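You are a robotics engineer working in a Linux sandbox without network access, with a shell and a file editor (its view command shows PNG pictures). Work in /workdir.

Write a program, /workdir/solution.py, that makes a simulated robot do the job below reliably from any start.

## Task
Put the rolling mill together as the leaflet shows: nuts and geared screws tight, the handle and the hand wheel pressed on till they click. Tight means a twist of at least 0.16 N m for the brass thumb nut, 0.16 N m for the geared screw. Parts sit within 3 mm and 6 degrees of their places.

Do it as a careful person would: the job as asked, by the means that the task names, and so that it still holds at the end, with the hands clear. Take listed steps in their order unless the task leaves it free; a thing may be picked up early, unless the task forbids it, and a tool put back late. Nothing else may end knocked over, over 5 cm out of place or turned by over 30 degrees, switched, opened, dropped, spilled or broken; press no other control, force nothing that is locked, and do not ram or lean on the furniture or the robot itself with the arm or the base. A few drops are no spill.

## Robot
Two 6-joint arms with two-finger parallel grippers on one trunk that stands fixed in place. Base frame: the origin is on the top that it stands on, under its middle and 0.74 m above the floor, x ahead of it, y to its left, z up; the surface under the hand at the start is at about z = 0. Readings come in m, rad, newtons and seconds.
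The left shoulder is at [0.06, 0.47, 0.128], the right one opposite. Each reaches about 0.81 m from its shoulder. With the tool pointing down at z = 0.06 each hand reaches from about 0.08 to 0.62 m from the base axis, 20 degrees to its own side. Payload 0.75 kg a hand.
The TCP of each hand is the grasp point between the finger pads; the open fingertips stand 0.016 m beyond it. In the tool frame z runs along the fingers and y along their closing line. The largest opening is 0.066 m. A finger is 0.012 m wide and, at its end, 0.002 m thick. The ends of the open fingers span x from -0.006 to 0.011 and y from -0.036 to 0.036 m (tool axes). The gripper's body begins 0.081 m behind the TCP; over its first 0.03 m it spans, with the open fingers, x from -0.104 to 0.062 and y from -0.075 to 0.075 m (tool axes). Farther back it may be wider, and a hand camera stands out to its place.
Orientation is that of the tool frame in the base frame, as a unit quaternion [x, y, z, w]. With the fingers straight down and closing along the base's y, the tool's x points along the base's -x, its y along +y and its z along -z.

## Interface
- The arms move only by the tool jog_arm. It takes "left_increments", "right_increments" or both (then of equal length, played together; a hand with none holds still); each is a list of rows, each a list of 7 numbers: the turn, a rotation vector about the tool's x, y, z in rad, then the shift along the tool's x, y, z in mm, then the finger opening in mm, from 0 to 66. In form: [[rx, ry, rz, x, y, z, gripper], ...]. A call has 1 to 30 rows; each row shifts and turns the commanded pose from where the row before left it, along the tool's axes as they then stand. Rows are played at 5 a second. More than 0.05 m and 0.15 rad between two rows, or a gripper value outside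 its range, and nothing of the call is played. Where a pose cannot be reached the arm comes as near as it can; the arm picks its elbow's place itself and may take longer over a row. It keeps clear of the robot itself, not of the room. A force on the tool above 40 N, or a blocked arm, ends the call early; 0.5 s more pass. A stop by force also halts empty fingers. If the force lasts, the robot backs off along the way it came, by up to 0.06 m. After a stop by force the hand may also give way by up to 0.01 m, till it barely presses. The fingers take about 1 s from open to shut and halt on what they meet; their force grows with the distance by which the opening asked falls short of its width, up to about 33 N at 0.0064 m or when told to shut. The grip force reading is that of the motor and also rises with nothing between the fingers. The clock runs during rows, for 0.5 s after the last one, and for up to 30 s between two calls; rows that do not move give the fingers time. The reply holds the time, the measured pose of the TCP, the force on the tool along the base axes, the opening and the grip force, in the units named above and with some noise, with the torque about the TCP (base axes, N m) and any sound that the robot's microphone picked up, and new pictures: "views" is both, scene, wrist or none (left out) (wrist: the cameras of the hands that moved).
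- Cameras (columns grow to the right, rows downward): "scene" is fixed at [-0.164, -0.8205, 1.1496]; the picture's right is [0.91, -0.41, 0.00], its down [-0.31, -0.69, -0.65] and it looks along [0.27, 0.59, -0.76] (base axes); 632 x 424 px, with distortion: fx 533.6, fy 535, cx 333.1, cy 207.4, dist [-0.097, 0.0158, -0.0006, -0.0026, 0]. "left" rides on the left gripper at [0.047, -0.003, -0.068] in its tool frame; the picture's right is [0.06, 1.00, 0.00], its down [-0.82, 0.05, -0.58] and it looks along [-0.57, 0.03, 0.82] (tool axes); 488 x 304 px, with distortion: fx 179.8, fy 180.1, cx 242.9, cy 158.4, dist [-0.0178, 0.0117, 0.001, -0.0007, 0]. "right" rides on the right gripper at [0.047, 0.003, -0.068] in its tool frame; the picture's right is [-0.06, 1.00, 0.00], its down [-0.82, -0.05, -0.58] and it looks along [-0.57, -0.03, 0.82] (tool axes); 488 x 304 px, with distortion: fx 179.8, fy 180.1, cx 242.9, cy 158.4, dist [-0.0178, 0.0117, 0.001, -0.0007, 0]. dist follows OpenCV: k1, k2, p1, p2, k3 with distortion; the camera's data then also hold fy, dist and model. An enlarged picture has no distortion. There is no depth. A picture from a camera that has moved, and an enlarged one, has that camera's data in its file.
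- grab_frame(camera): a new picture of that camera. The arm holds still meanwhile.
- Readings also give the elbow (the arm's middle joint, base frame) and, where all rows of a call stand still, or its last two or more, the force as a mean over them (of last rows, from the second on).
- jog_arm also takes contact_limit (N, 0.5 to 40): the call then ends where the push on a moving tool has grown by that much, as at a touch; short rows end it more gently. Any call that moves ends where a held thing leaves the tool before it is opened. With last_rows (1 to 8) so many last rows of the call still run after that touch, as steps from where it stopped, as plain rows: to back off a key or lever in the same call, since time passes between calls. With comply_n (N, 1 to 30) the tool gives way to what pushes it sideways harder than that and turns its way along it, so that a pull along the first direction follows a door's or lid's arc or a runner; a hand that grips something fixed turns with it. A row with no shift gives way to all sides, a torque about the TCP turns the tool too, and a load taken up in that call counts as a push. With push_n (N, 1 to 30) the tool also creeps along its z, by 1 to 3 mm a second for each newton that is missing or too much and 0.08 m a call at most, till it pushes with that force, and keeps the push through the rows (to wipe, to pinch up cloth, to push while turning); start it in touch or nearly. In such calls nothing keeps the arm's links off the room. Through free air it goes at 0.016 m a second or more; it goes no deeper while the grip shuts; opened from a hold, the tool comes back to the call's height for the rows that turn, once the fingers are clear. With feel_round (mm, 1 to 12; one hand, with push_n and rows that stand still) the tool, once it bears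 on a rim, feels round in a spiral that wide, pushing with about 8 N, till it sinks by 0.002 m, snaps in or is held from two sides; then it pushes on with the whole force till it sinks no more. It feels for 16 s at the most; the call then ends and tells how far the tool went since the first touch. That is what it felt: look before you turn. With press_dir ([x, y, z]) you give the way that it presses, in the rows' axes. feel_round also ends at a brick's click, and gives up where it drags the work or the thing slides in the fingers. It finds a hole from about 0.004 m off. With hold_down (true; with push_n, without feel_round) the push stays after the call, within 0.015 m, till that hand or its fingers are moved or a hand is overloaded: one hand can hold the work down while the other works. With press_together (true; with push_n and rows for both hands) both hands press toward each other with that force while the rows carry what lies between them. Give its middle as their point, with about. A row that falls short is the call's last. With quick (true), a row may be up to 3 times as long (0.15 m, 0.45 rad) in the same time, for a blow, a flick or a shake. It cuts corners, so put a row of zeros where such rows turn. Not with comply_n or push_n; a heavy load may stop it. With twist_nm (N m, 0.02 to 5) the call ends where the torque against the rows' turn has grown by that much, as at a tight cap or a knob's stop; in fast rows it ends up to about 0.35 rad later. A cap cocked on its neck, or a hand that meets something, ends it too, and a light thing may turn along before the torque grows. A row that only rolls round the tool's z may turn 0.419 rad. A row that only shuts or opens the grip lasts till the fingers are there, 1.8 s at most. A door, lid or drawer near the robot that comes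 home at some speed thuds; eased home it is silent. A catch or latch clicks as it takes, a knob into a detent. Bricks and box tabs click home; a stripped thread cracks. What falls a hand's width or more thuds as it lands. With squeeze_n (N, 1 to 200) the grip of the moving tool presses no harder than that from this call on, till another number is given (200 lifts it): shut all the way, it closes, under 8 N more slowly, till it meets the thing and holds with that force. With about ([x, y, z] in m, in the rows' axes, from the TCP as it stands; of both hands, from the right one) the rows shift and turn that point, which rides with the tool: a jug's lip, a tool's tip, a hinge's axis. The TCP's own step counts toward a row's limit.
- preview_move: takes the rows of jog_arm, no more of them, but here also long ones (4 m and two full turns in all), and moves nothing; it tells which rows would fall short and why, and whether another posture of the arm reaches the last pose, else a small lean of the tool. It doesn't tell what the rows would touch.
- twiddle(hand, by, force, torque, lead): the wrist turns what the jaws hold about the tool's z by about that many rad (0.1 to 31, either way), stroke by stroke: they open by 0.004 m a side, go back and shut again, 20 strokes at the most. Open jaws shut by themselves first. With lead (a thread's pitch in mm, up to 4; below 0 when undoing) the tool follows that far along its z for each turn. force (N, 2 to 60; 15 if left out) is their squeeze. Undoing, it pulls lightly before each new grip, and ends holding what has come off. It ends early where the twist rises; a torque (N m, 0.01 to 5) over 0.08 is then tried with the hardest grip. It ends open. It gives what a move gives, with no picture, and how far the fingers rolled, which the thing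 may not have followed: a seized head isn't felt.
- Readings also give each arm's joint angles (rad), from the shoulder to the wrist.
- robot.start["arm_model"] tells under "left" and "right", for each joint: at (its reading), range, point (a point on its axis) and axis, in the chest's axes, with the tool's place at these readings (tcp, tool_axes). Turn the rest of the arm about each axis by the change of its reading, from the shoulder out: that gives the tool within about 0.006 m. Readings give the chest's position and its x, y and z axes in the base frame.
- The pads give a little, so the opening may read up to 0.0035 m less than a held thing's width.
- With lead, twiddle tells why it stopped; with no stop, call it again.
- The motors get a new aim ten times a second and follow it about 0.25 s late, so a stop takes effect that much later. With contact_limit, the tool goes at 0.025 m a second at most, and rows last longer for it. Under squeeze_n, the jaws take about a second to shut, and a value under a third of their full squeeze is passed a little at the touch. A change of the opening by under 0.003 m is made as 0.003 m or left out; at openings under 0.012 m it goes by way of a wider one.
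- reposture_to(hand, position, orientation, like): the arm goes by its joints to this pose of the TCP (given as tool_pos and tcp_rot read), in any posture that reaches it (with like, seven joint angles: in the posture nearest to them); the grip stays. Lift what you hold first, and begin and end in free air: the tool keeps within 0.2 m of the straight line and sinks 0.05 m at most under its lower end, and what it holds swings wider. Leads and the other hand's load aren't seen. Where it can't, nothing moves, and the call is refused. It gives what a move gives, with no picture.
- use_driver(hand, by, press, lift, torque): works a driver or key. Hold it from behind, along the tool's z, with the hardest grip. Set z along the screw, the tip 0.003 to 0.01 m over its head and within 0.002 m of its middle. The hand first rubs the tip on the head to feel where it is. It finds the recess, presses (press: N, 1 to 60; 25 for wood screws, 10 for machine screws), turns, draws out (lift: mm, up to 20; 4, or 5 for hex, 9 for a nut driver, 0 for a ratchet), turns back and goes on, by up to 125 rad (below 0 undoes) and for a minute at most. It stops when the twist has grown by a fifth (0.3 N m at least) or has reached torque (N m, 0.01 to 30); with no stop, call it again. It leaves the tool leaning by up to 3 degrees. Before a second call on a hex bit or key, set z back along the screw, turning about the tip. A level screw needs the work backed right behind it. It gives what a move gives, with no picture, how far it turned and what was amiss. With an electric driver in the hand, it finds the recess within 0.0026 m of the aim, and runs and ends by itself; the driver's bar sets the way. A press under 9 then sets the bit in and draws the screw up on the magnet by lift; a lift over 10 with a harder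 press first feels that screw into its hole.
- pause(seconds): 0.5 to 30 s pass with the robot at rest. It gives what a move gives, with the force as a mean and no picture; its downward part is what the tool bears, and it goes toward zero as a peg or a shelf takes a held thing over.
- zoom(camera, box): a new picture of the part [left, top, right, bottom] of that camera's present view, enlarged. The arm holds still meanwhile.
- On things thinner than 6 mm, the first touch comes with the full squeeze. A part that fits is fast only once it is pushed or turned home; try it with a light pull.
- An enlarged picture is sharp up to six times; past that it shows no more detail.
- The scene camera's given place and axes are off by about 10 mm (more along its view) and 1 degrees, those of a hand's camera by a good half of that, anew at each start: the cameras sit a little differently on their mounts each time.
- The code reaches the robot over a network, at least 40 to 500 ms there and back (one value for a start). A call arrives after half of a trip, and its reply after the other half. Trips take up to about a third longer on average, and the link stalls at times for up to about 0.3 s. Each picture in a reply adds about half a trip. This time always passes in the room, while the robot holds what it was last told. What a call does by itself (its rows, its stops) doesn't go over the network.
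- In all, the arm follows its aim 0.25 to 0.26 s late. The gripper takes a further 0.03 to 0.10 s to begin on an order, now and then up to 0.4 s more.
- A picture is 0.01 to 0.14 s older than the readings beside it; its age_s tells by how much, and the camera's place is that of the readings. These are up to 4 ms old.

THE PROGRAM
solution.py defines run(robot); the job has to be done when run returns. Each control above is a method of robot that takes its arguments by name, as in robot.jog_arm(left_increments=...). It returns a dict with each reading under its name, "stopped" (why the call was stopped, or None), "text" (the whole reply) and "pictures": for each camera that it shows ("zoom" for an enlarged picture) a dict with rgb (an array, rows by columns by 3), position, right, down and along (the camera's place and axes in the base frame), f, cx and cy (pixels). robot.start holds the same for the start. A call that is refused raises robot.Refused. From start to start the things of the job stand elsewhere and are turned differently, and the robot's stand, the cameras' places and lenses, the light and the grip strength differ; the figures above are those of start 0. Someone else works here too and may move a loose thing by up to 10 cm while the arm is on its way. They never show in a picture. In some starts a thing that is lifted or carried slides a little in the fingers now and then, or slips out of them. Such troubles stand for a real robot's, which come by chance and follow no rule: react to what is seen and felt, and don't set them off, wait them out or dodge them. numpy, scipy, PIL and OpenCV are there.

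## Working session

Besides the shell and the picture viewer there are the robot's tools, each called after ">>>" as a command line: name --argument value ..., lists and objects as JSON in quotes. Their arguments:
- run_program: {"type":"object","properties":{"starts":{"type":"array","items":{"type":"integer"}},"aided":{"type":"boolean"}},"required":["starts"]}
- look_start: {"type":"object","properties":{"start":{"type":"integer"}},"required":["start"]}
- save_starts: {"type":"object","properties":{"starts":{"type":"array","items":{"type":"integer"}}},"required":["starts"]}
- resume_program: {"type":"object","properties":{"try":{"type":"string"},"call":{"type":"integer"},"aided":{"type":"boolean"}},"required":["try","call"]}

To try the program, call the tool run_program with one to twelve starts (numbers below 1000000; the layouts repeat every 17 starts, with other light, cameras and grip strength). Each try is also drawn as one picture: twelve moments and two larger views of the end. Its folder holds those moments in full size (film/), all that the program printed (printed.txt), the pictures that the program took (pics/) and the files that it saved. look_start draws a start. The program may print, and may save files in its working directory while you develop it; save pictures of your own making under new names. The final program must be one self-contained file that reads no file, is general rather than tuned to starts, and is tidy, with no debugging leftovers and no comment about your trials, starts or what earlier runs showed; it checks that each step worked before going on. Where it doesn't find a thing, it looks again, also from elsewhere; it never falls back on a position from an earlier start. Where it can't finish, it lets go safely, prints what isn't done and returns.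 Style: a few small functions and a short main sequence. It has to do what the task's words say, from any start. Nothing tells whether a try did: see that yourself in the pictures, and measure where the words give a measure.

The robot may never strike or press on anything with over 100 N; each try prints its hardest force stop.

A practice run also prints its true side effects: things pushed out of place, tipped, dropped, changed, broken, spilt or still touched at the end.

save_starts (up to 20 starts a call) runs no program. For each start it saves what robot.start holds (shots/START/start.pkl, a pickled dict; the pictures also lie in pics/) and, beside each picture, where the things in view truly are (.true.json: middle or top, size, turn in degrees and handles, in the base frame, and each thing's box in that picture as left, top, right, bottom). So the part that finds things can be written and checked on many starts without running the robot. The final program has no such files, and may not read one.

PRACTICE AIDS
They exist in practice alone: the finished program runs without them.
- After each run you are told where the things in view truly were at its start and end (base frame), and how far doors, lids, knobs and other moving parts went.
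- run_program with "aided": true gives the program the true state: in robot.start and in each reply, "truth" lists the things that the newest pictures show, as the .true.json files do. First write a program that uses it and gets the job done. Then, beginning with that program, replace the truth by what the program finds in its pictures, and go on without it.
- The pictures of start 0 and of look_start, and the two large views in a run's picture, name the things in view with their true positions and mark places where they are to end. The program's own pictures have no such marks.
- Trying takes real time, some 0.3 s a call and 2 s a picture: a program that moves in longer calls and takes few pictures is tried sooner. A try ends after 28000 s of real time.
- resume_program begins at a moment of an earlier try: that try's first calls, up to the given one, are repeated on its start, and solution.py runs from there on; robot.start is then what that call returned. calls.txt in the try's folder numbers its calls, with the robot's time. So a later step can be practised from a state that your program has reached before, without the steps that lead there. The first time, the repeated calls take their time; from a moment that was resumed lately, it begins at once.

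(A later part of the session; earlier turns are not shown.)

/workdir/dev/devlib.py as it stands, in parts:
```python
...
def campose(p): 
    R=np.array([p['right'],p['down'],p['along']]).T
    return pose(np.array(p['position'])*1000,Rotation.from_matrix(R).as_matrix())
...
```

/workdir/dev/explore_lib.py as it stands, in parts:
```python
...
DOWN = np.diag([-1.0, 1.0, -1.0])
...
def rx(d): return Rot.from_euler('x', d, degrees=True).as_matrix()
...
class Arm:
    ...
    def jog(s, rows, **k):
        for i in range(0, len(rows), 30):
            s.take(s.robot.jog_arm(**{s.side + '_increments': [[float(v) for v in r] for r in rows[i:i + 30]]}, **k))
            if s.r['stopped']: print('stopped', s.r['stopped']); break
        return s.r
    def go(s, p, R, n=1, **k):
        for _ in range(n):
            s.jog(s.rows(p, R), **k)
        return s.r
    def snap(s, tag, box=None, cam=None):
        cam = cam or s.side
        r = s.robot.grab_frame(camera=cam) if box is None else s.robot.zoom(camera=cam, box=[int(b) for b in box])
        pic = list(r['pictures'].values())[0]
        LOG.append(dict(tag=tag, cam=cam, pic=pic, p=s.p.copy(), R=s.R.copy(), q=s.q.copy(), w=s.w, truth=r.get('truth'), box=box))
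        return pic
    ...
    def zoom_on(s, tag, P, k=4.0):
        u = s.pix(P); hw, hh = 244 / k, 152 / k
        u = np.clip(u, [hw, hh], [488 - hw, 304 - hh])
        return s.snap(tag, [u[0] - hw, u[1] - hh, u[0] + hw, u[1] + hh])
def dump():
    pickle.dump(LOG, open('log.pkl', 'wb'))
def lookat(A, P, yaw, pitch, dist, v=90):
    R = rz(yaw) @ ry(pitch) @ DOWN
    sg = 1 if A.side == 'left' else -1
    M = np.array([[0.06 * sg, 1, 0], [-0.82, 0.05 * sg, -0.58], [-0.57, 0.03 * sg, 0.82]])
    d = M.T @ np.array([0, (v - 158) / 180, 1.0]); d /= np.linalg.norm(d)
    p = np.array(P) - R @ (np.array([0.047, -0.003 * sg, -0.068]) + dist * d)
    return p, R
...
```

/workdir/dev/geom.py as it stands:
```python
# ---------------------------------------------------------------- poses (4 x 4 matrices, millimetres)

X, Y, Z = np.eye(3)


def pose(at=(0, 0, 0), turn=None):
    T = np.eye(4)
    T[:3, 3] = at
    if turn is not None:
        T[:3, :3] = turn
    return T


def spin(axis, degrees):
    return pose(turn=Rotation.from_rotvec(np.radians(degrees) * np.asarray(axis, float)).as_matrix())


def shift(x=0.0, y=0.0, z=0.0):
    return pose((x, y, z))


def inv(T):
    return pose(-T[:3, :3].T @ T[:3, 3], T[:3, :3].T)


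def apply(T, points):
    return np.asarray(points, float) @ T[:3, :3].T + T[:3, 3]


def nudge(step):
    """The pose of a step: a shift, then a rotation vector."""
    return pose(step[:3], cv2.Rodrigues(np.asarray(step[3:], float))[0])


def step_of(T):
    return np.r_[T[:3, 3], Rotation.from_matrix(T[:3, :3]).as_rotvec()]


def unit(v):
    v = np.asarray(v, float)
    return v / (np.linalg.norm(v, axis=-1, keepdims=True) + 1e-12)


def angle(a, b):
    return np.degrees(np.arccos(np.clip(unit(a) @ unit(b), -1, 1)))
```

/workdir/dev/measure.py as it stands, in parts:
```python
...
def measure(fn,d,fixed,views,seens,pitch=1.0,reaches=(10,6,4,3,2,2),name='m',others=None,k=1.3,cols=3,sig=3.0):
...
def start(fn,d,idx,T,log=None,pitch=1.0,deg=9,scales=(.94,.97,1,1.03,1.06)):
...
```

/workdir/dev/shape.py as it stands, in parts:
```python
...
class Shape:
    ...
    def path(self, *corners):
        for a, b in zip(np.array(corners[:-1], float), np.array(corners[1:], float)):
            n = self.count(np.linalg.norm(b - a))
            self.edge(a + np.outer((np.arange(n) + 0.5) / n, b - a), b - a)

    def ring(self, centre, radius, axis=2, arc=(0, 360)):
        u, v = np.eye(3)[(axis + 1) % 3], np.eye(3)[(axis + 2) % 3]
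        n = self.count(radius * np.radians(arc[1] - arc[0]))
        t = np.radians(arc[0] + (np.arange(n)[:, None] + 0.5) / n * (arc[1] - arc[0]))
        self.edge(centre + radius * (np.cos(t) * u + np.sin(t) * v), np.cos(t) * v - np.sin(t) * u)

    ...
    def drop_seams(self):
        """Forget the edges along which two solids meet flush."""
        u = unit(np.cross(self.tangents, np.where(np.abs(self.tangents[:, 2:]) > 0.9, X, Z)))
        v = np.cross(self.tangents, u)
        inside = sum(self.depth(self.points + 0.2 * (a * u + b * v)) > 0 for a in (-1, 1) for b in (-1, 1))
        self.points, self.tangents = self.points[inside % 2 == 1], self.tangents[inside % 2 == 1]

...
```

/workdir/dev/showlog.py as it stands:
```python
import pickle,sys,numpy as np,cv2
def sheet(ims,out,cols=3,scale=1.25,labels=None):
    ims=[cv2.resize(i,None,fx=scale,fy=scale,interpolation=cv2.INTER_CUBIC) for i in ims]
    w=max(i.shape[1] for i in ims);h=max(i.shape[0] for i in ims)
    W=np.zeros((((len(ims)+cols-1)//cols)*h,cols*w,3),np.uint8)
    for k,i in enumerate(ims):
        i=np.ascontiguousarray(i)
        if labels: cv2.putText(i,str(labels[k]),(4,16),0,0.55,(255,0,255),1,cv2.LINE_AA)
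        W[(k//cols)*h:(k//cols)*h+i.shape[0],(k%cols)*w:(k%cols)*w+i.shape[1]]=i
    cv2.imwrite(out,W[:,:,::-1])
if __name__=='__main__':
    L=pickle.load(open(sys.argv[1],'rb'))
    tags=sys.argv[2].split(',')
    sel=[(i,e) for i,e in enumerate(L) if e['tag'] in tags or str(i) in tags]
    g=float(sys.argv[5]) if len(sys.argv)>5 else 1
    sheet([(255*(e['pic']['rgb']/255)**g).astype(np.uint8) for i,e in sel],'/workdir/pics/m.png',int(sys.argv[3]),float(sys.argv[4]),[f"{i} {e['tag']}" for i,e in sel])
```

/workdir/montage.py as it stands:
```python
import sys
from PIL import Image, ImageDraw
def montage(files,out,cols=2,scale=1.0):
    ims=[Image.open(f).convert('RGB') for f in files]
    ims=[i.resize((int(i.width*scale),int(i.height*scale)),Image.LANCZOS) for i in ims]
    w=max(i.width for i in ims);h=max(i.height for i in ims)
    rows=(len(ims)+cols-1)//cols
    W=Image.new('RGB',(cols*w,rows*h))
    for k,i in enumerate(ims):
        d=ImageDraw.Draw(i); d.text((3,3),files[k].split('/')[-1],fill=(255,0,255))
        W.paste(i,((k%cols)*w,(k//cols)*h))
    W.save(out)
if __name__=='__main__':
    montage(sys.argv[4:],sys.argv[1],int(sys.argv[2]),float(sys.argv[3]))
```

View /workdir/pics/m.png

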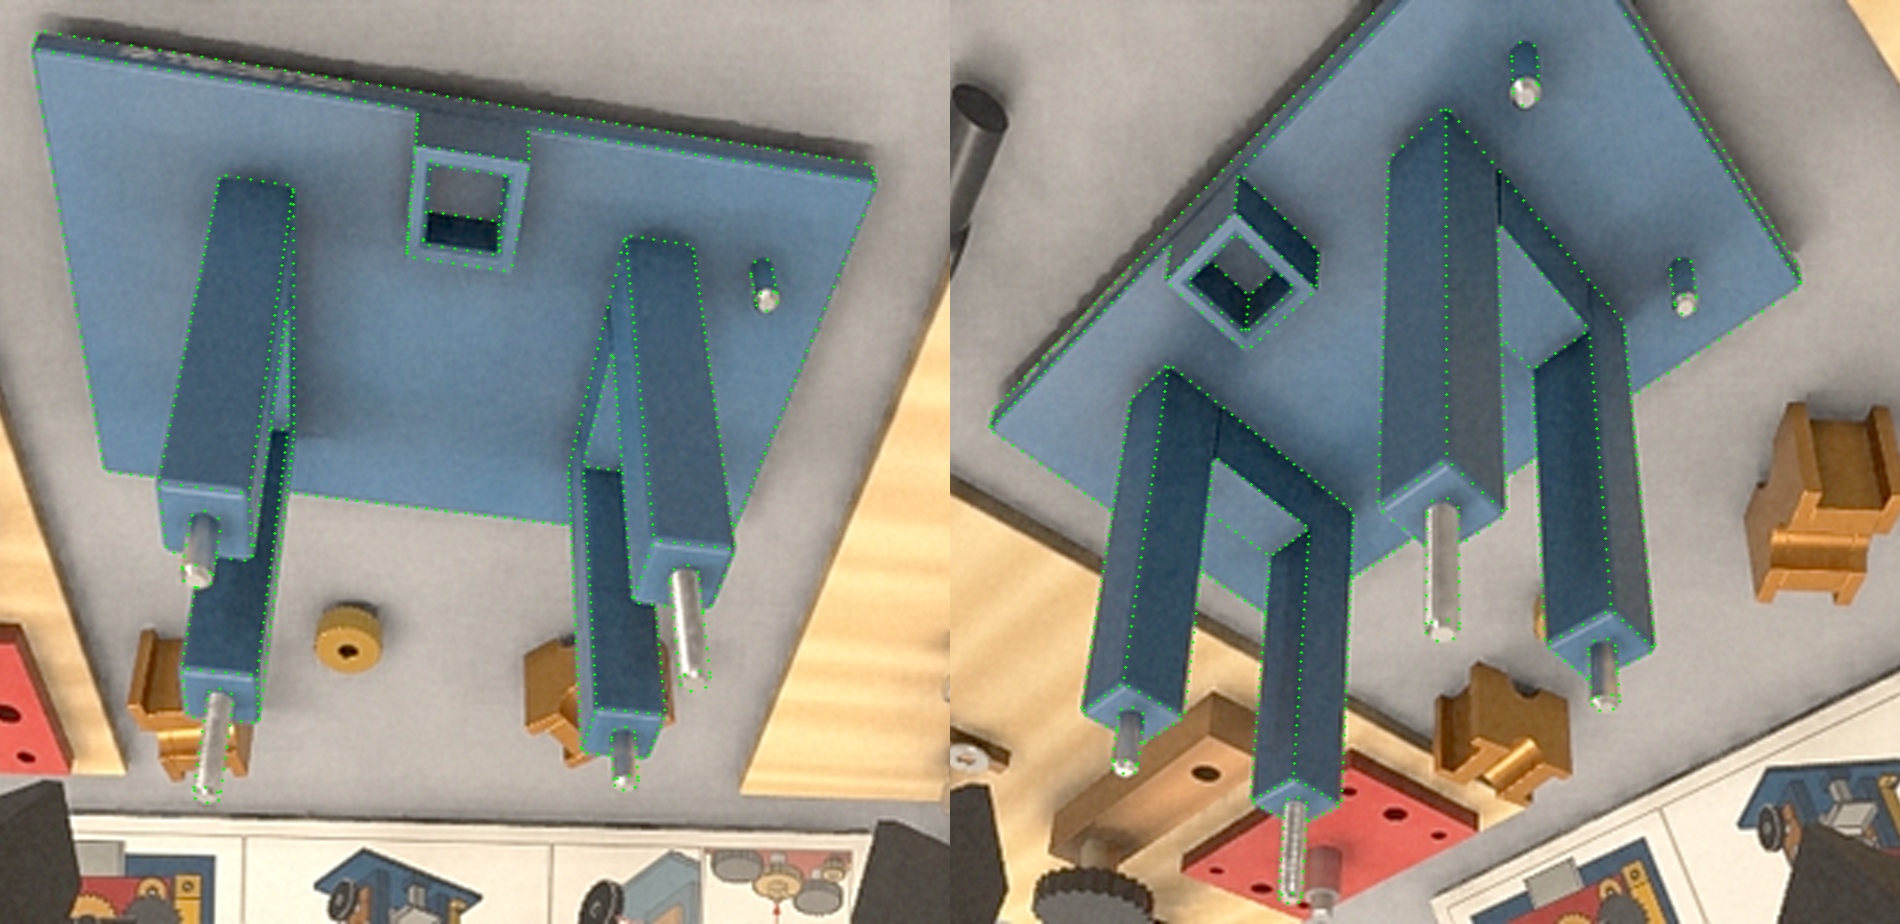

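View /workdir/pics/m1.png

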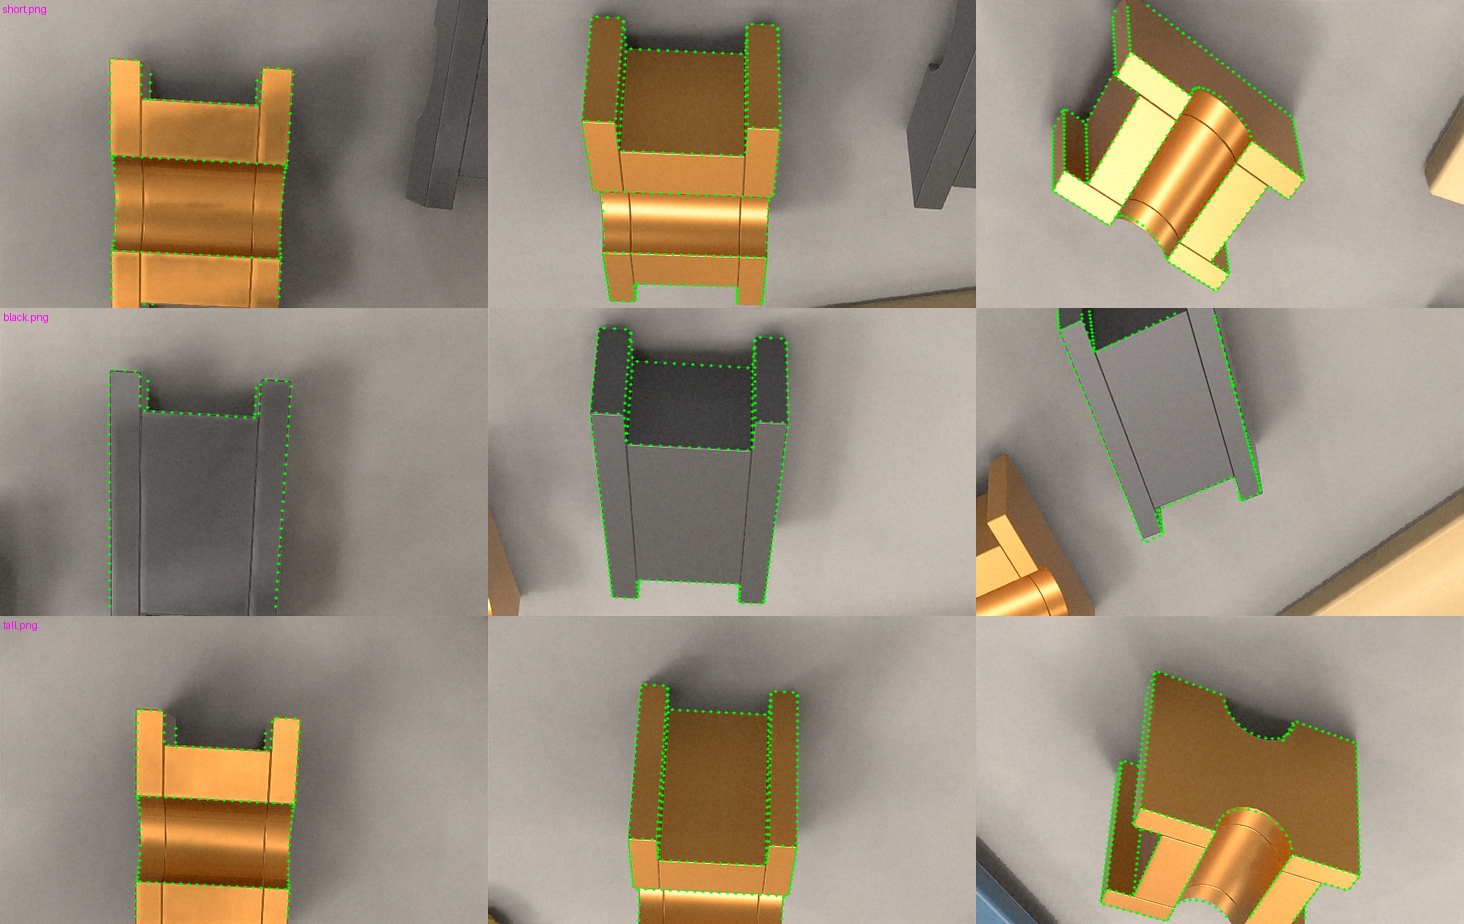

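```bash
cd /workdir/dev; cat > m_rest.py <<'EOF'
from measure import *
A=np.array
def plain(s,d):
    s.rod(d.rb,(-d.b,d.b),0); s.rod(d.rj,(d.g0,-d.b),0); s.rod(d.rj,(d.b,d.j),0); s.rod(d.re,(d.j,d.g1+167),0); s.rod(d.rg,(d.g1,d.g0),0)
def grooved(s,d):
    s.rod(d.rb,(-d.b,d.b),0); s.rod(d.rj,(d.g0,-d.b),0); s.rod(d.rj,(d.b,d.g1+141),0); s.rod(d.rg,(d.g1,d.g0),0)
def guard(s,d):
    s.box((-9.5,-9.5+d.t),(-d.w,d.w),(0,97))
    for a in (-1,1):
        s.box((-9.5+d.t,9.5),(a*d.w,a*(d.w-d.t)),(0,97)); s.box((d.f0,d.f1),(a*d.w,a*40),(0,d.ft))
    s.box((-9.5+d.t,9.5),(-d.w+d.t,d.w-d.t),(97-d.t,97)); s.drop_seams()
    for a in (-1,1): s.ring(A([d.hx,a*d.hy,d.ft]),d.hr)
def bridge(s,d):
    s.box((-62,62),(-37,37),(0,d.t)); s.rod(d.r1,(d.t,d.h1)); s.rod(d.r2,(d.h1,d.h2-1))
    for a in (-1,1):
        s.ring(A([a*d.sx,0,d.t]),d.sr)
        for b in (-1,1): s.ring(A([a*d.px,b*d.py,d.t]),d.pr)
def table(s,d):
    s.box((-d.l,d.l),(-d.l,d.l),(0,d.z0)); s.box((-d.x,d.x),(d.y0,d.y0+2*d.y),(d.z0,d.z1))
    for a in (-1,1): s.box((a*d.x,a*d.xi),(d.y0,d.y0+2*d.y),(d.z1,66))
    s.drop_seams()
def cog(s,n,r0,r1,z,ph,w0=.3,w1=.14):
    c=[]
    for k in range(n):
        for t,r in ((-w0,r0),(-w1,r1),(w1,r1),(w0,r0)):
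            a=ph+(k+t)*2*np.pi/n; c.append((r*np.cos(a),r*np.sin(a),z))
    s.path(*c,c[0])
def gear(s,d):
    s.rod(d.r0,(0,d.t),edges=False); cog(s,24,d.r0,23.5,d.t,0,d.w0,d.w1); cog(s,24,d.r0,23.5,0,0,d.w0,d.w1); s.rod(d.r1,(d.t,d.h1)); s.rod(d.r2,(d.h1,d.h2-1))
def screw(s,d):
    s.rod(d.r0,(d.z1,52),edges=False); cog(s,24,d.r0,23.5,52,0,d.w0,d.w1); cog(s,24,d.r0,23.5,d.z1,0,d.w0,d.w1); s.rod(d.r1,(d.z0,d.z1)); s.rod(d.r2,(d.zt,d.z0))
def handle(s,d):
    s.rod(d.r,(0,d.h)); s.rod(d.rb,(-d.l,-d.r),0,(0,0,d.zb)); s.rod(d.rb,(d.r,d.l),0,(0,0,d.zb)); s.ring(A([0,0,d.zs]),d.r); s.ring(A([0,0,0]),d.rh)
def wheel(s,d):
    s.rod(d.r,(0,d.t),0); s.rod(d.r1,(-d.h,0),0); s.ring(A([d.t,0,0]),d.rh,0)
def nut(s,d):
    s.rod(d.r,(d.z0,14)); s.ring(A([0,0,14]),d.rh)
def washer(s,d):
    s.rod(9,(0,d.t)); s.ring(A([0,0,d.t]),d.rh)
J=dict(
plain=(plain,dict(rb=16,b=31,rj=7,j=72,re=5,g0=-66,g1=-77,rg=16),[],[31,33,35,37],shift(383,310,32)@spin(Z,-90)),
grooved=(grooved,dict(rb=16,b=31,rj=7,g0=-66,g1=-77,rg=16),[],[31,33,35,37],shift(445,310,32)@spin(Z,-90)),
guard=(guard,dict(t=2.5,w=24,f0=-7.5,f1=9.5,ft=3,hx=1,hy=31,hr=3.2),[],[39,41,43,45],shift(276,413,9)@spin(Z,-90)),
bridge=(bridge,dict(t=10,r1=7,h1=32,r2=4,h2=42,sx=48,sr=5,px=48,py=26,pr=3.6),[],[51,53,55],shift(432,-157,9)@spin(Z,-90)),
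table=(table,dict(l=8,z0=55,z1=59,x=27,y=22,y0=-22,xi=24),[],[57,59,61],shift(374,-431,0)@spin(Z,-95)),
gear=(gear,dict(r0=21,t=12,r1=8,h1=19,r2=4,h2=30,w0=.3,w1=.1),[],[69,71],shift(142,-237,0)@spin(Z,160)),
screw=(screw,dict(r0=21,z1=40,r1=8,z0=20,r2=5,zt=1,w0=.3,w1=.1),[],[73,75],shift(403,-269,9)@spin(Z,8)),
nut=(nut,dict(r=11,z0=3,rh=3),['r'],[63,65,67],shift(276,-239,9)),
washer=(washer,dict(t=2,rh=3.6),[],[63,65,67],shift(239,-197,17)),
)
if __name__=='__main__':
  for name in sys.argv[1:]:
    f,d,fx,idx,T=J[name]
    V,S=start(f,d,idx,T,pitch=1.5)
    d,S=measure(f,d,fx,V,S,name=name,reaches=(14,10,6,4,3),k=1,cols=4,pitch=1.5)
EOF
(python3 m_rest.py plain grooved guard bridge & python3 m_rest.py table gear screw nut washer; wait); cd ..; python3 montage.py pics/m1.png 1 .95 pics/{plain,grooved,guard,bridge}.png; python3 montage.py pics/m2.png 1 .8 pics/{table,gear,screw,nut,washer}.png
```

```text
plain {'rb': 16.4, 'b': 32.45, 'rj': 7.01, 'j': 71.13, 're': 5.1, 'g0': -65.52, 'g1': -76.76, 'rg': 17.25} med 0.32
grooved {'rb': 16.09, 'b': 32.05, 'rj': 6.95, 'g0': -65.65, 'g1': -76.86, 'rg': 17.13} med 0.24
guard {'t': 0.11, 'w': 22.09, 'f0': -8.84, 'f1': 10.05, 'ft': 0.71, 'hx': 0.51, 'hy': 31.23, 'hr': 3.79} med 0.23
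table {'l': 7.98, 'z0': 55.14, 'z1': 59.2, 'x': 26.4, 'y': 22.04, 'y0': -23.32, 'xi': 23.82} med 0.18
gear {'r0': 21.21, 't': 10.57, 'r1': 8.65, 'h1': 18.73, 'r2': 3.81, 'h2': 27.99, 'w0': 0.39, 'w1': 0.14} med 0.2
screw {'r0': 21.24, 'z1': 41.32, 'r1': 7.6, 'z0': 19.72, 'r2': 4.75, 'zt': 3.35, 'w0': 0.39, 'w1': 0.13} med 0.21
nut {'r': 11.0, 'z0': 1.67, 'rh': 3.13} med 0.35
washer {'t': 2.09, 'rh': 3.91} med 0.17Traceback (most recent call last):
  File "/workdir/dev/m_rest.py", line 55, in <module>
    d,S=measure(f,d,fx,V,S,name=name,reaches=(14,10,6,4,3),k=1,cols=4,pitch=1.5)
        ~~~~~~~^^^^^^^^^^^^^^^^^^^^^^^^^^^^^^^^^^^^^^^^^^^^^^^^^^^^^^^^^^^^^^^^^
  File "/workdir/dev/measure.py", line 43, in measure
    r=least_squares(res,np.r_[[d[k_] for k_ in keys],np.zeros(6*len(views))],loss='cauchy',f_scale=max(.5,reach*.2),max_nfev=8,diff_step=None)
    return func(*args, **kwargs)
    result = trf(vector_fun.fun, vector_fun.jac, x0, f0, J0, lb, ub, ftol, xtol,
                 gtol, max_nfev, x_scale, loss_function, tr_solver,
                 tr_options.copy(), verbose, callback=callback_wrapped)
    return trf_no_bounds(
        fun, jac, x0, f0, J0, ftol, xtol, gtol, max_nfev, x_scale,
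        loss_function, tr_solver, tr_options, verbose, callback=callback)
    f_new = fun(x_new)
    self._update_fun()
    ~~~~~~~~~~~~~~~~^^
    self.f = self.fun_wrapped(xp_copy(self.x))
             ~~~~~~~~~~~~~~~~^^^^^^^^^^^^^^^^^
    return np.atleast_1d(self.fun(x))
                         ~~~~~~~~^^^
    return self.f(x, *self.args, **self.kwargs)
           ~~~~~~^^^^^^^^^^^^^^^^^^^^^^^^^^^^^^
  File "/workdir/dev/measure.py", line 37, in res
    cache[key]=[s2.outline(o[4])[0][o[0]] for o in obs]
                ~~~~~~~~~~~~~~~~~~~^^^^^^
IndexError: boolean index did not match indexed array along axis 0; size of axis is 750 but size of corresponding boolean axis is 762
Traceback (most recent call last):
  File "/workdir/montage.py", line 14, in <module>
    montage(sys.argv[4:],sys.argv[1],int(sys.argv[2]),float(sys.argv[3]))
    ~~~~~~~^^^^^^^^^^^^^^^^^^^^^^^^^^^^^^^^^^^^^^^^^^^^^^^^^^^^^^^^^^^^^^
  File "/workdir/montage.py", line 4, in montage
    ims=[Image.open(f).convert('RGB') for f in files]
         ~~~~~~~~~~^^^
FileNotFoundError: [Errno 2] No such file or directory: 'pics/bridge.png'
```

View /workdir/pics/m1.png

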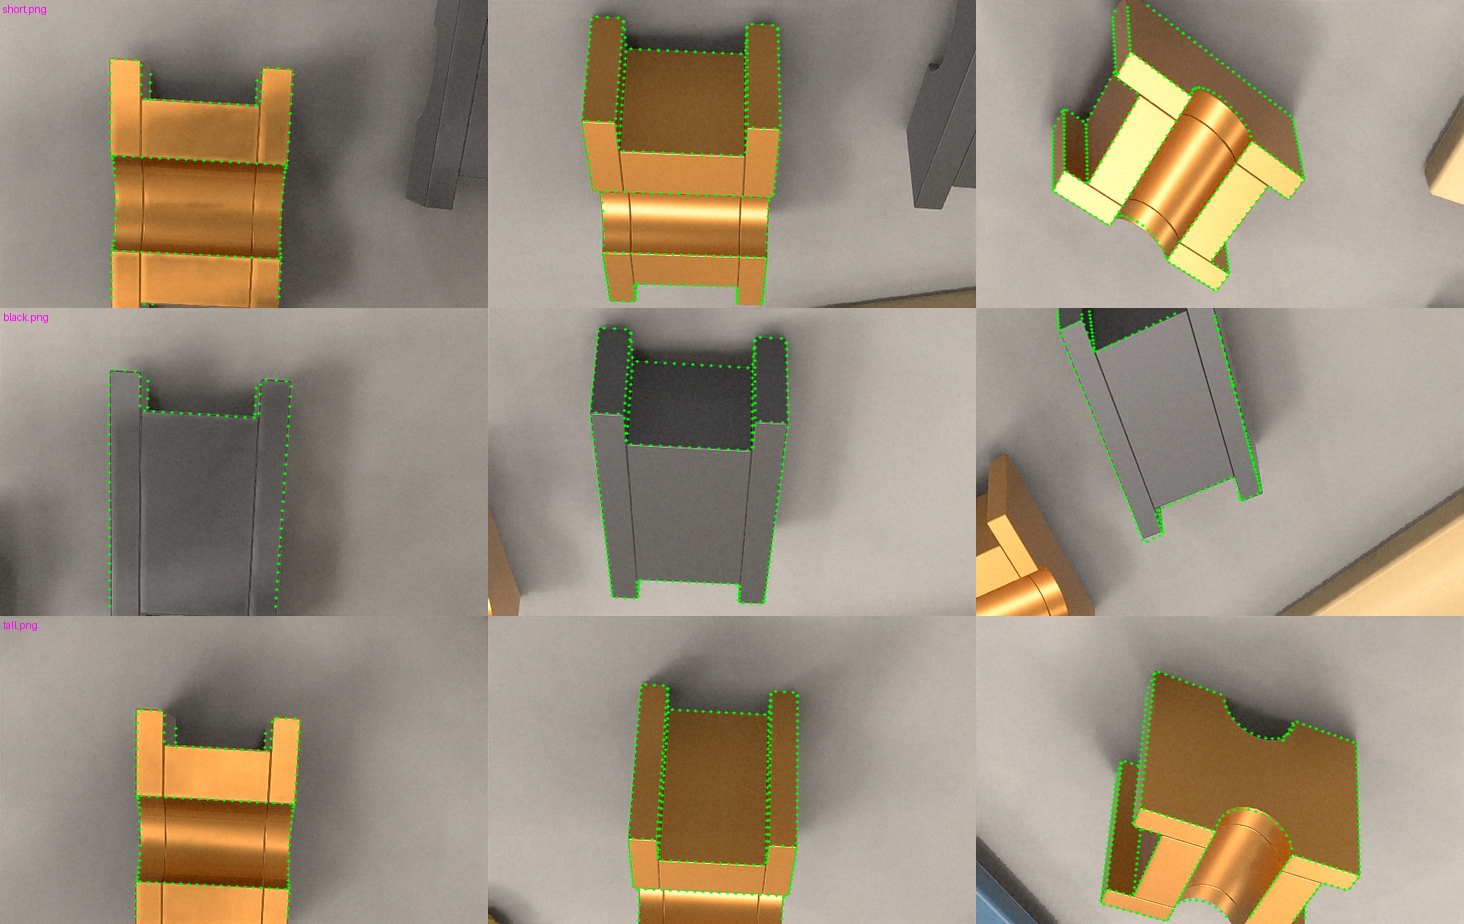

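View /workdir/pics/m2.png

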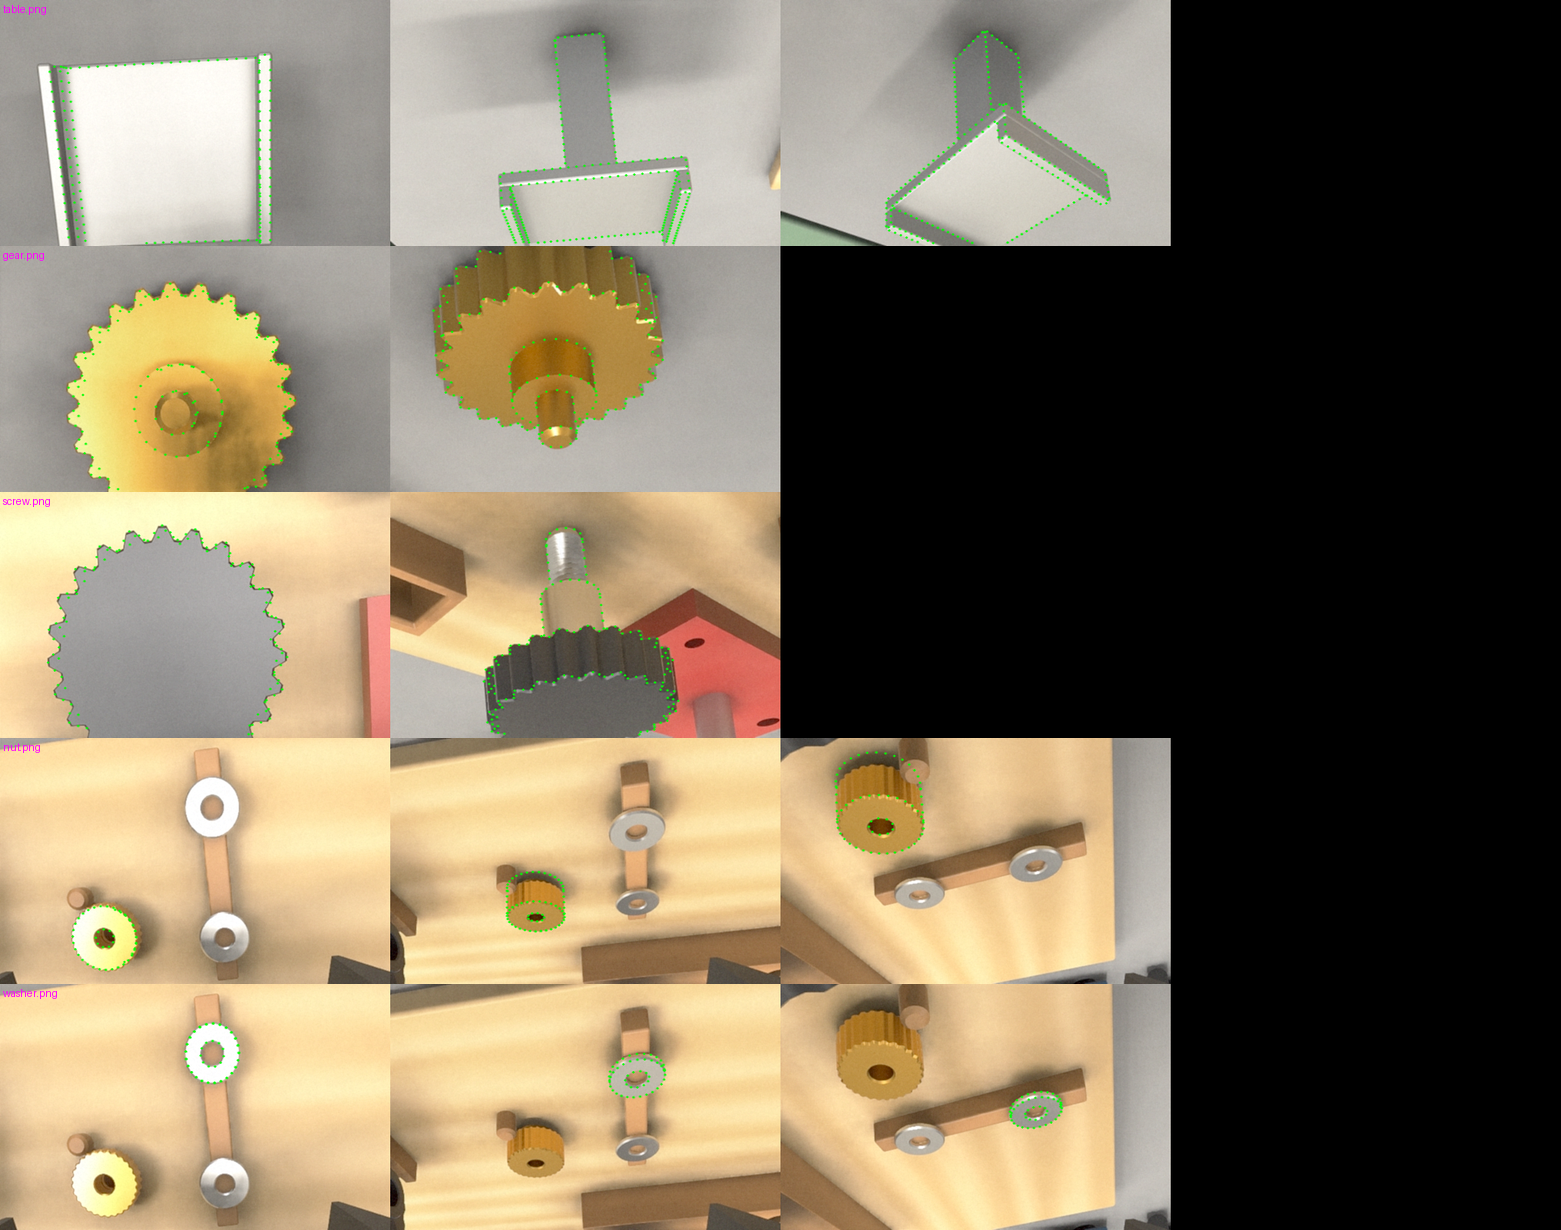

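```bash
cd /workdir/dev
cat > kin.py <<'EOF'
from devlib import *
from scipy.optimize import least_squares
JI=[0,1,3,4,5,6]
class Kin:
    def __init__(s,m):
        s.at=np.array(m['at'])[JI]; s.pt=np.array(m['point'])[JI]*1000+[0,0,128]; s.ax=unit(np.array(m['axis'])[JI]); s.rng=np.array(m['range'])[JI]
        s.T0=pose(np.array(m['tcp'])*1000+[0,0,128],Rotation.from_matrix(np.array(m['tool_axes']).T).as_matrix())
    def chain(s,q):
        T=np.eye(4); P=[];A=[]
        for k in range(6):
            P.append(apply(T,s.pt[k])); A.append(T[:3,:3]@s.ax[k])
            R=cv2.Rodrigues(s.ax[k]*(q[k]-s.at[k]))[0]; T=T@pose(s.pt[k]-R@s.pt[k],R)
        return T@s.T0,np.array(P),np.array(A)
    def ik(s,G,q):
        q=np.array(q,float)
        for i in range(40):
            T,P,A=s.chain(q); J=np.r_[np.cross(A,T[:3,3]-P).T,A.T*200]
            e=np.r_[G[:3,3]-T[:3,3],200*Rotation.from_matrix(G[:3,:3]@T[:3,:3].T).as_rotvec()]
            if np.linalg.norm(e)<.01: break
            d=np.linalg.solve(J.T@J+25*np.eye(6),J.T@e); q=np.clip(q+d*min(1,.3/np.abs(d).max()),*s.rng.T)
        return q,np.linalg.norm(e)
if __name__=='__main__':
    st=pickle.load(open('/workdir/shots/0/start.pkl','rb')); K={h:Kin(st['arm_model'][h]) for h in ('left','right')}
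    for h in K:
        T,P,A=K[h].chain(np.zeros(6)); print(P,A.round(3),T)
    L=pickle.load(open('/workdir/runs/005_start0/log.pkl','rb')); E=[]
    for i,e in enumerate(L[::2]):
        T,P,A=K[e['cam']].chain(e['q'][JI]); E.append(step_of(inv(pose(e['p']*1000,e['R']))@T)*[1,1,1,57.3,57.3,57.3])
        if P[2][1]>500: print(2*i,e['tag'],e['q'][JI],P[2],e['p']*1000)
    print(np.std(E,0),np.mean(E,0))
    for e in (L[0],L[20],L[50],L[60]): print(step_of(inv(pose(e['p']*1000,e['R']))@campose(e['pic']))*[1,1,1,57.3,57.3,57.3])
EOF
python3 kin.py
```

```text
[[ 60.   470.    80.  ]
 [ 60.   470.   128.  ]
 [119.53 469.99 428.07]
 [119.61 469.96 628.12]
 [119.64 469.97 728.11]
 [119.69 470.04 832.83]] [[ 0.  0. -1.]
 [ 0.  1.  0.]
 [ 0.  1. -0.]
 [-0.  0. -1.]
 [ 0.  1. -0.]
 [-0.  0. -1.]] [[  1.     0.    -0.   119.67]
 [ -0.     1.    -0.   470.03]
 [  0.     0.     1.   927.84]
 [  0.     0.     0.     1.  ]]
[[  60.   -470.     80.  ]
 [  60.   -470.    128.  ]
 [ 119.51 -469.98  428.06]
 [ 119.61 -469.99  628.07]
 [ 119.62 -469.96  728.12]
 [ 119.69 -470.01  832.83]] [[ 0.  0.  1.]
 [-0.  1.  0.]
 [-0.  1. -0.]
 [-0. -0.  1.]
 [-0.  1. -0.]
 [ 0. -0.  1.]] [[   1.     -0.     -0.    119.59]
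 [   0.      1.      0.   -470.02]
 [   0.     -0.      1.    927.84]
 [   0.      0.      0.      1.  ]]
4 frame_full [ 1.29 -0.35  1.95 -0.24  1.07  0.48] [ 46.64 516.29 430.1 ] [194.5 151.6 251.2]
16 short_full [ 1.43 -0.57  2.32 -0.1   0.87  0.13] [ 44.03 581.81 412.3 ] [114.7 191.8 187.7]
20 black_full [ 1.83 -0.35  2.5  -0.61  1.06  1.85] [ 72.29 515.65 430.24] [102.7 242.9  93.6]
22 black_full [ 1.78 -0.58  2.31 -0.53  1.25  1.19] [ 83.75 583.03 411.27] [108.8 237.  194.1]
32 rollers_full [ 0.77 -0.34  2.27 -0.47  0.88  1.01] [ 28.38 500.52 430.74] [331.4 305.8 154. ]
40 guard_full [ 0.6  -0.86  2.4  -0.41  1.46  0.93] [-95.14 575.9  369.45] [218.7 457.8 195.6]
42 guard_full [ 0.82 -0.43  2.15 -0.33  1.53  1.9 ] [ 11.58 522.3  425.5 ] [247.6 362.9 192.8]
[0.28 0.26 0.21 0.07 0.05 0.07] [ 0.05  0.04  0.03 -0.02 -0.01 -0.02]
[ 48.12  -3.6  -68.21 -28.05 -26.63  83.54]
[ 47.95  -4.71 -67.62 -28.13 -26.62  83.49]
[ 46.16   4.48 -68.52 -26.91 -28.66  90.11]
[ 47.57   4.63 -68.57 -26.9  -28.56  90.06]
```

```bash
cd /workdir/dev; python3 - <<'EOF'
from kin import *
for h in ('left','right'):
    E=[]
    for i in range(17):
        st=pickle.load(open(f'/workdir/shots/{i}/start.pkl','rb')); m=st['arm_model'][h]
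        T=pose(np.array(st[h+'_tool_pos'])*1000,Rotation.from_quat(st[h+'_tcp_rot']).as_matrix())
        E.append(step_of(inv(T)@campose(st['pictures'][h]))*[1,1,1,57.296,57.296,57.296])
        p=st['pictures'][h]
        if i<4 : print(p['f'],p['cx'],p['cy'],p['dist'],m['point'][1])
    print(h,np.mean(E,0),np.std(E,0))
ims=[pickle.load(open(f'/workdir/shots/{i}/start.pkl','rb'))['pictures'][h]['rgb'] for i in (1,2,3,4,5,6) for h in ('left','right')]
sheet(ims,'/workdir/pics/m.png',4,.8)
EOF
cat > e4.py <<'EOF'
import time
def run(robot):
    t0=time.time()
    L, R = Arm(robot, 'left'), Arm(robot, 'right')
    fr=[t for t in robot.start['truth'] if t['name']=='mill frame'][0]
    F=np.array(fr['centre'])*1000
    rng=np.random.default_rng(int(F[0]+F[1]))
    out=open('small.txt','w')
    for A,B,sg in ((L,R,1),(R,L,-1)):
        B.go([0.33,-0.40*sg,0.27],DOWN)
        for i in range(14):
            while True:
                yaw=-sg*rng.uniform(-30,100); pitch=rng.uniform(-35,20); v=rng.uniform(50,110)
                p,Rr=lookat(A,F/1000,yaw,pitch,rng.uniform(.2,.36),v)
                Rr=Rr@rx(rng.uniform(-20,20)); p=p+rng.uniform(-.03,.03,3)
                w=p-Rr[:,2]*.2
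                if p[2]>.21 and p[2]<.36 and .28<np.hypot(w[0]-.06,w[1]-.47*sg)<.56 and w[0]>.2 and p[0]<.42 and p[0]>.18 and p[1]*sg>-.05: break
            A.go(p,Rr); A.jog([[0]*6+[66]]*2)
            A.zoom_on('cal',F/1000+[0,0,.005],1.7)
        A.go([0.33,0.2*sg,0.2],DOWN)
        for w in (66,45,28,14,0):
            A.grip=w; A.jog([[0]*6+[w]]*5); A.snap('fing',[124,76,364,226])
        A.grip=66
        for ax in (3,4,5):
            for d in (1,1,1,-1,-1,-1,-1):
                p=A.p.copy(); row=[0]*6+[66]; row[ax]=d; A.jog([row]); print(A.side,ax,d,(A.R.T@(A.p-p)*1000).round(1),A.f,file=out)
    print(time.time()-t0,t0)
    dump()
EOF
cat explore_lib.py e4.py > ../solution.py
```

```text
179.8 242.9 158.4 [-0.02  0.01  0.   -0.    0.  ] [0.06, 0.47, 0.0]
179.8 242.9 158.4 [-0.02  0.01  0.   -0.    0.  ] [0.06, 0.47, 0.0]
179.8 242.9 158.4 [-0.02  0.01  0.   -0.    0.  ] [0.06, 0.47, 0.0]
179.8 242.9 158.4 [-0.02  0.01  0.   -0.    0.  ] [0.06, 0.47, 0.0]
left [ 47.22  -2.84 -67.92 -28.05 -26.41  83.61] [1.22 0.93 0.2  0.08 0.07 0.06]
179.8 242.9 158.4 [-0.02  0.01  0.   -0.    0.  ] [0.06, -0.47, 0.0]
179.8 242.9 158.4 [-0.02  0.01  0.   -0.    0.  ] [0.06, -0.47, 0.0]
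179.8 242.9 158.4 [-0.02  0.01  0.   -0.    0.  ] [0.06, -0.47, 0.0]
179.8 242.9 158.4 [-0.02  0.01  0.   -0.    0.  ] [0.06, -0.47, 0.0]
right [ 46.64   2.81 -68.43 -26.82 -28.51  90.24] [1.71 1.25 0.15 0.09 0.07 0.08]
```

>>> run_program --starts '[1,2,3]' --aided true

```text
start 1: the program ran to its end; ended at 151 s after 150 calls; force stops 0; side effects: none; picture: runs/006_start1/film.png
truly, at the start (base frame, m): mill frame middle [0.303, 0.03, 0.073], turned -89.0 degrees; short bronze bearing middle [0.403, 0.079, 0.011], turned -36.0 degrees; tall bronze bearing middle [0.441, 0.156, 0.018], turned -98.0 degrees; black pressure block middle [0.323, 0.254, 0.018], turned 6.0 degrees; short bronze bearing middle [0.122, 0.152, 0.011], turned -12.0 degrees; tall bronze bearing middle [0.277, 0.284, 0.027], turned -13.0 degrees; black pressure block middle [0.135, 0.049, 0.009], turned 132.0 degrees; plain roller middle [0.379, 0.308, 0.032], turned 177.0 degrees; grooved roller middle [0.441, 0.319, 0.032], turned 177.0 degrees; gear guard middle [0.277, 0.423, 0.058], turned -93.0 degrees; feed table middle [0.503, -0.417, 0.033], turned 72.0 degrees; red bridge middle [0.429, -0.175, 0.03], turned -90.0 degrees; mill washer middle [0.278, -0.215, 0.018], turned -90.0 degrees; mill washer middle [0.236, -0.215, 0.018], turned -90.0 degrees; brass gear middle [0.281, -0.411, 0.015], turned -88.0 degrees; brass thumb nut middle [0.191, -0.014, 0.007], turned 31.0 degrees
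truly, at the end (base frame, m): mill frame middle [0.303, 0.03, 0.073], turned -89.0 degrees; short bronze bearing middle [0.403, 0.079, 0.011], turned -36.0 degrees; tall bronze bearing middle [0.441, 0.156, 0.018], turned -98.0 degrees; black pressure block middle [0.323, 0.254, 0.018], turned 6.0 degrees; short bronze bearing middle [0.122, 0.152, 0.011], turned -12.0 degrees; tall bronze bearing middle [0.277, 0.284, 0.027], turned -13.0 degrees; black pressure block middle [0.135, 0.049, 0.009], turned 132.0 degrees; plain roller middle [0.379, 0.308, 0.032], turned 177.0 degrees; grooved roller middle [0.441, 0.319, 0.032], turned 177.0 degrees; gear guard middle [0.277, 0.423, 0.058], turned -93.0 degrees; feed table middle [0.503, -0.417, 0.033], turned 72.0 degrees; red bridge middle [0.429, -0.175, 0.03], turned -90.0 degrees; mill washer middle [0.278, -0.215, 0.018], turned -90.0 degrees; brass gear middle [0.281, -0.411, 0.015], turned -88.0 degrees; brass thumb nut middle [0.191, -0.014, 0.007], turned 31.0 degrees; geared screw middle [0.177, -0.092, 0.026], turned 88.0 degrees
176.70565795898438 1798176226.915907

start 2: the program ran to its end; ended at 153 s after 150 calls; force stops 0; side effects: none; picture: runs/006_start2/film.png
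truly, at the start (base frame, m): mill frame middle [0.291, 0.032, 0.073], turned -89.0 degrees; short bronze bearing middle [0.151, 0.048, 0.011], turned -105.0 degrees; tall bronze bearing middle [0.16, 0.169, 0.018], turned -37.0 degrees; black pressure block middle [0.376, 0.521, 0.009], turned -8.0 degrees; short bronze bearing middle [0.533, 0.325, 0.011], turned -140.0 degrees; tall bronze bearing middle [0.403, -0.01, 0.018], turned 78.0 degrees; black pressure block middle [0.419, 0.116, 0.009], turned -140.0 degrees; plain roller middle [0.386, 0.318, 0.032], turned -178.0 degrees; grooved roller middle [0.448, 0.333, 0.032], turned -178.0 degrees; gear guard middle [0.277, 0.424, 0.058], turned -88.0 degrees; feed table middle [0.555, -0.349, 0.033], turned 37.0 degrees; red bridge middle [0.42, -0.165, 0.03], turned -88.0 degrees; mill washer middle [0.27, -0.21, 0.018], turned -88.0 degrees; mill washer middle [0.228, -0.211, 0.018], turned -88.0 degrees; brass thumb nut middle [0.444, 0.05, 0.007], turned -102.0 degrees; geared screw middle [0.185, -0.017, 0.026], turned 179.0 degrees
truly, at the end (base frame, m): mill frame middle [0.291, 0.032, 0.073], turned -89.0 degrees; short bronze bearing middle [0.151, 0.048, 0.011], turned -105.0 degrees; tall bronze bearing middle [0.16, 0.169, 0.018], turned -37.0 degrees; black pressure block middle [0.376, 0.521, 0.009], turned -8.0 degrees; short bronze bearing middle [0.533, 0.325, 0.011], turned -140.0 degrees; tall bronze bearing middle [0.403, -0.01, 0.018], turned 78.0 degrees; black pressure block middle [0.419, 0.116, 0.009], turned -140.0 degrees; plain roller middle [0.386, 0.318, 0.032], turned -178.0 degrees; grooved roller middle [0.448, 0.333, 0.032], turned -178.0 degrees; gear guard middle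 [0.277, 0.424, 0.058], turned -88.0 degrees; feed table middle [0.555, -0.349, 0.033], turned 37.0 degrees; red bridge middle [0.42, -0.165, 0.03], turned -88.0 degrees; mill washer middle [0.27, -0.21, 0.018], turned -88.0 degrees; mill washer middle [0.228, -0.211, 0.018], turned -88.0 degrees; brass gear middle [0.191, -0.406, 0.015], turned -95.0 degrees; brass thumb nut middle [0.444, 0.05, 0.007], turned -102.0 degrees
stopped stopped in row 13 (right hand): the arm was blocked; the commanded pose is now the measured one
stopped stopped in row 3 (right hand): the arm was blocked; the commanded pose is now the measured one
183.0563313961029 1798176227.3204525

start 3: the program ran to its end; ended at 170 s after 150 calls; force stops 0; side effects: none; picture: runs/006_start3/film.png
truly, at the start (base frame, m): mill frame middle [0.304, 0.04, 0.073], turned -90.0 degrees; short bronze bearing middle [0.143, 0.056, 0.011], turned -2.0 degrees; tall bronze bearing middle [0.603, 0.382, 0.018], turned -173.0 degrees; black pressure block middle [0.199, 0.338, 0.015], turned -84.0 degrees; short bronze bearing middle [0.168, -0.026, 0.011], turned -30.0 degrees; tall bronze bearing middle [0.39, 0.464, 0.015], turned -85.0 degrees; black pressure block middle [0.47, 0.032, 0.009], turned 51.0 degrees; plain roller middle [0.377, 0.284, 0.032], turned 180.0 degrees; grooved roller middle [0.439, 0.297, 0.032], turned 180.0 degrees; gear guard middle [0.271, 0.395, 0.058], turned -90.0 degrees; feed table middle [0.421, -0.289, 0.042], turned 83.0 degrees; red bridge middle [0.429, -0.175, 0.03], turned -90.0 degrees; mill washer middle [0.278, -0.215, 0.018], turned -90.0 degrees; mill washer middle [0.236, -0.215, 0.018], turned -90.0 degrees; brass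 gear middle [0.243, -0.141, 0.024], turned -46.0 degrees; brass thumb nut middle [0.133, -0.36, 0.007], turned -71.0 degrees
truly, at the end (base frame, m): mill frame middle [0.304, 0.04, 0.073], turned -90.0 degrees; short bronze bearing middle [0.143, 0.056, 0.011], turned -2.0 degrees; tall bronze bearing middle [0.603, 0.382, 0.018], turned -173.0 degrees; black pressure block middle [0.199, 0.338, 0.015], turned -84.0 degrees; short bronze bearing middle [0.168, -0.026, 0.011], turned -30.0 degrees; tall bronze bearing middle [0.39, 0.464, 0.015], turned -85.0 degrees; black pressure block middle [0.47, 0.032, 0.009], turned 51.0 degrees; plain roller middle [0.377, 0.284, 0.032], turned 180.0 degrees; grooved roller middle [0.439, 0.297, 0.032], turned 180.0 degrees; gear guard middle [0.271, 0.395, 0.058], turned -90.0 degrees; feed table middle [0.421, -0.289, 0.042], turned 83.0 degrees; red bridge middle [0.429, -0.175, 0.03], turned -90.0 degrees; mill washer middle [0.278, -0.215, 0.018], turned -90.0 degrees; mill washer middle [0.236, -0.215, 0.018], turned -90.0 degrees; brass gear middle [0.243, -0.141, 0.024], turned -46.0 degrees; brass thumb nut middle [0.133, -0.36, 0.007], turned -71.0 degrees
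197.60674023628235 1798176228.5642948
```

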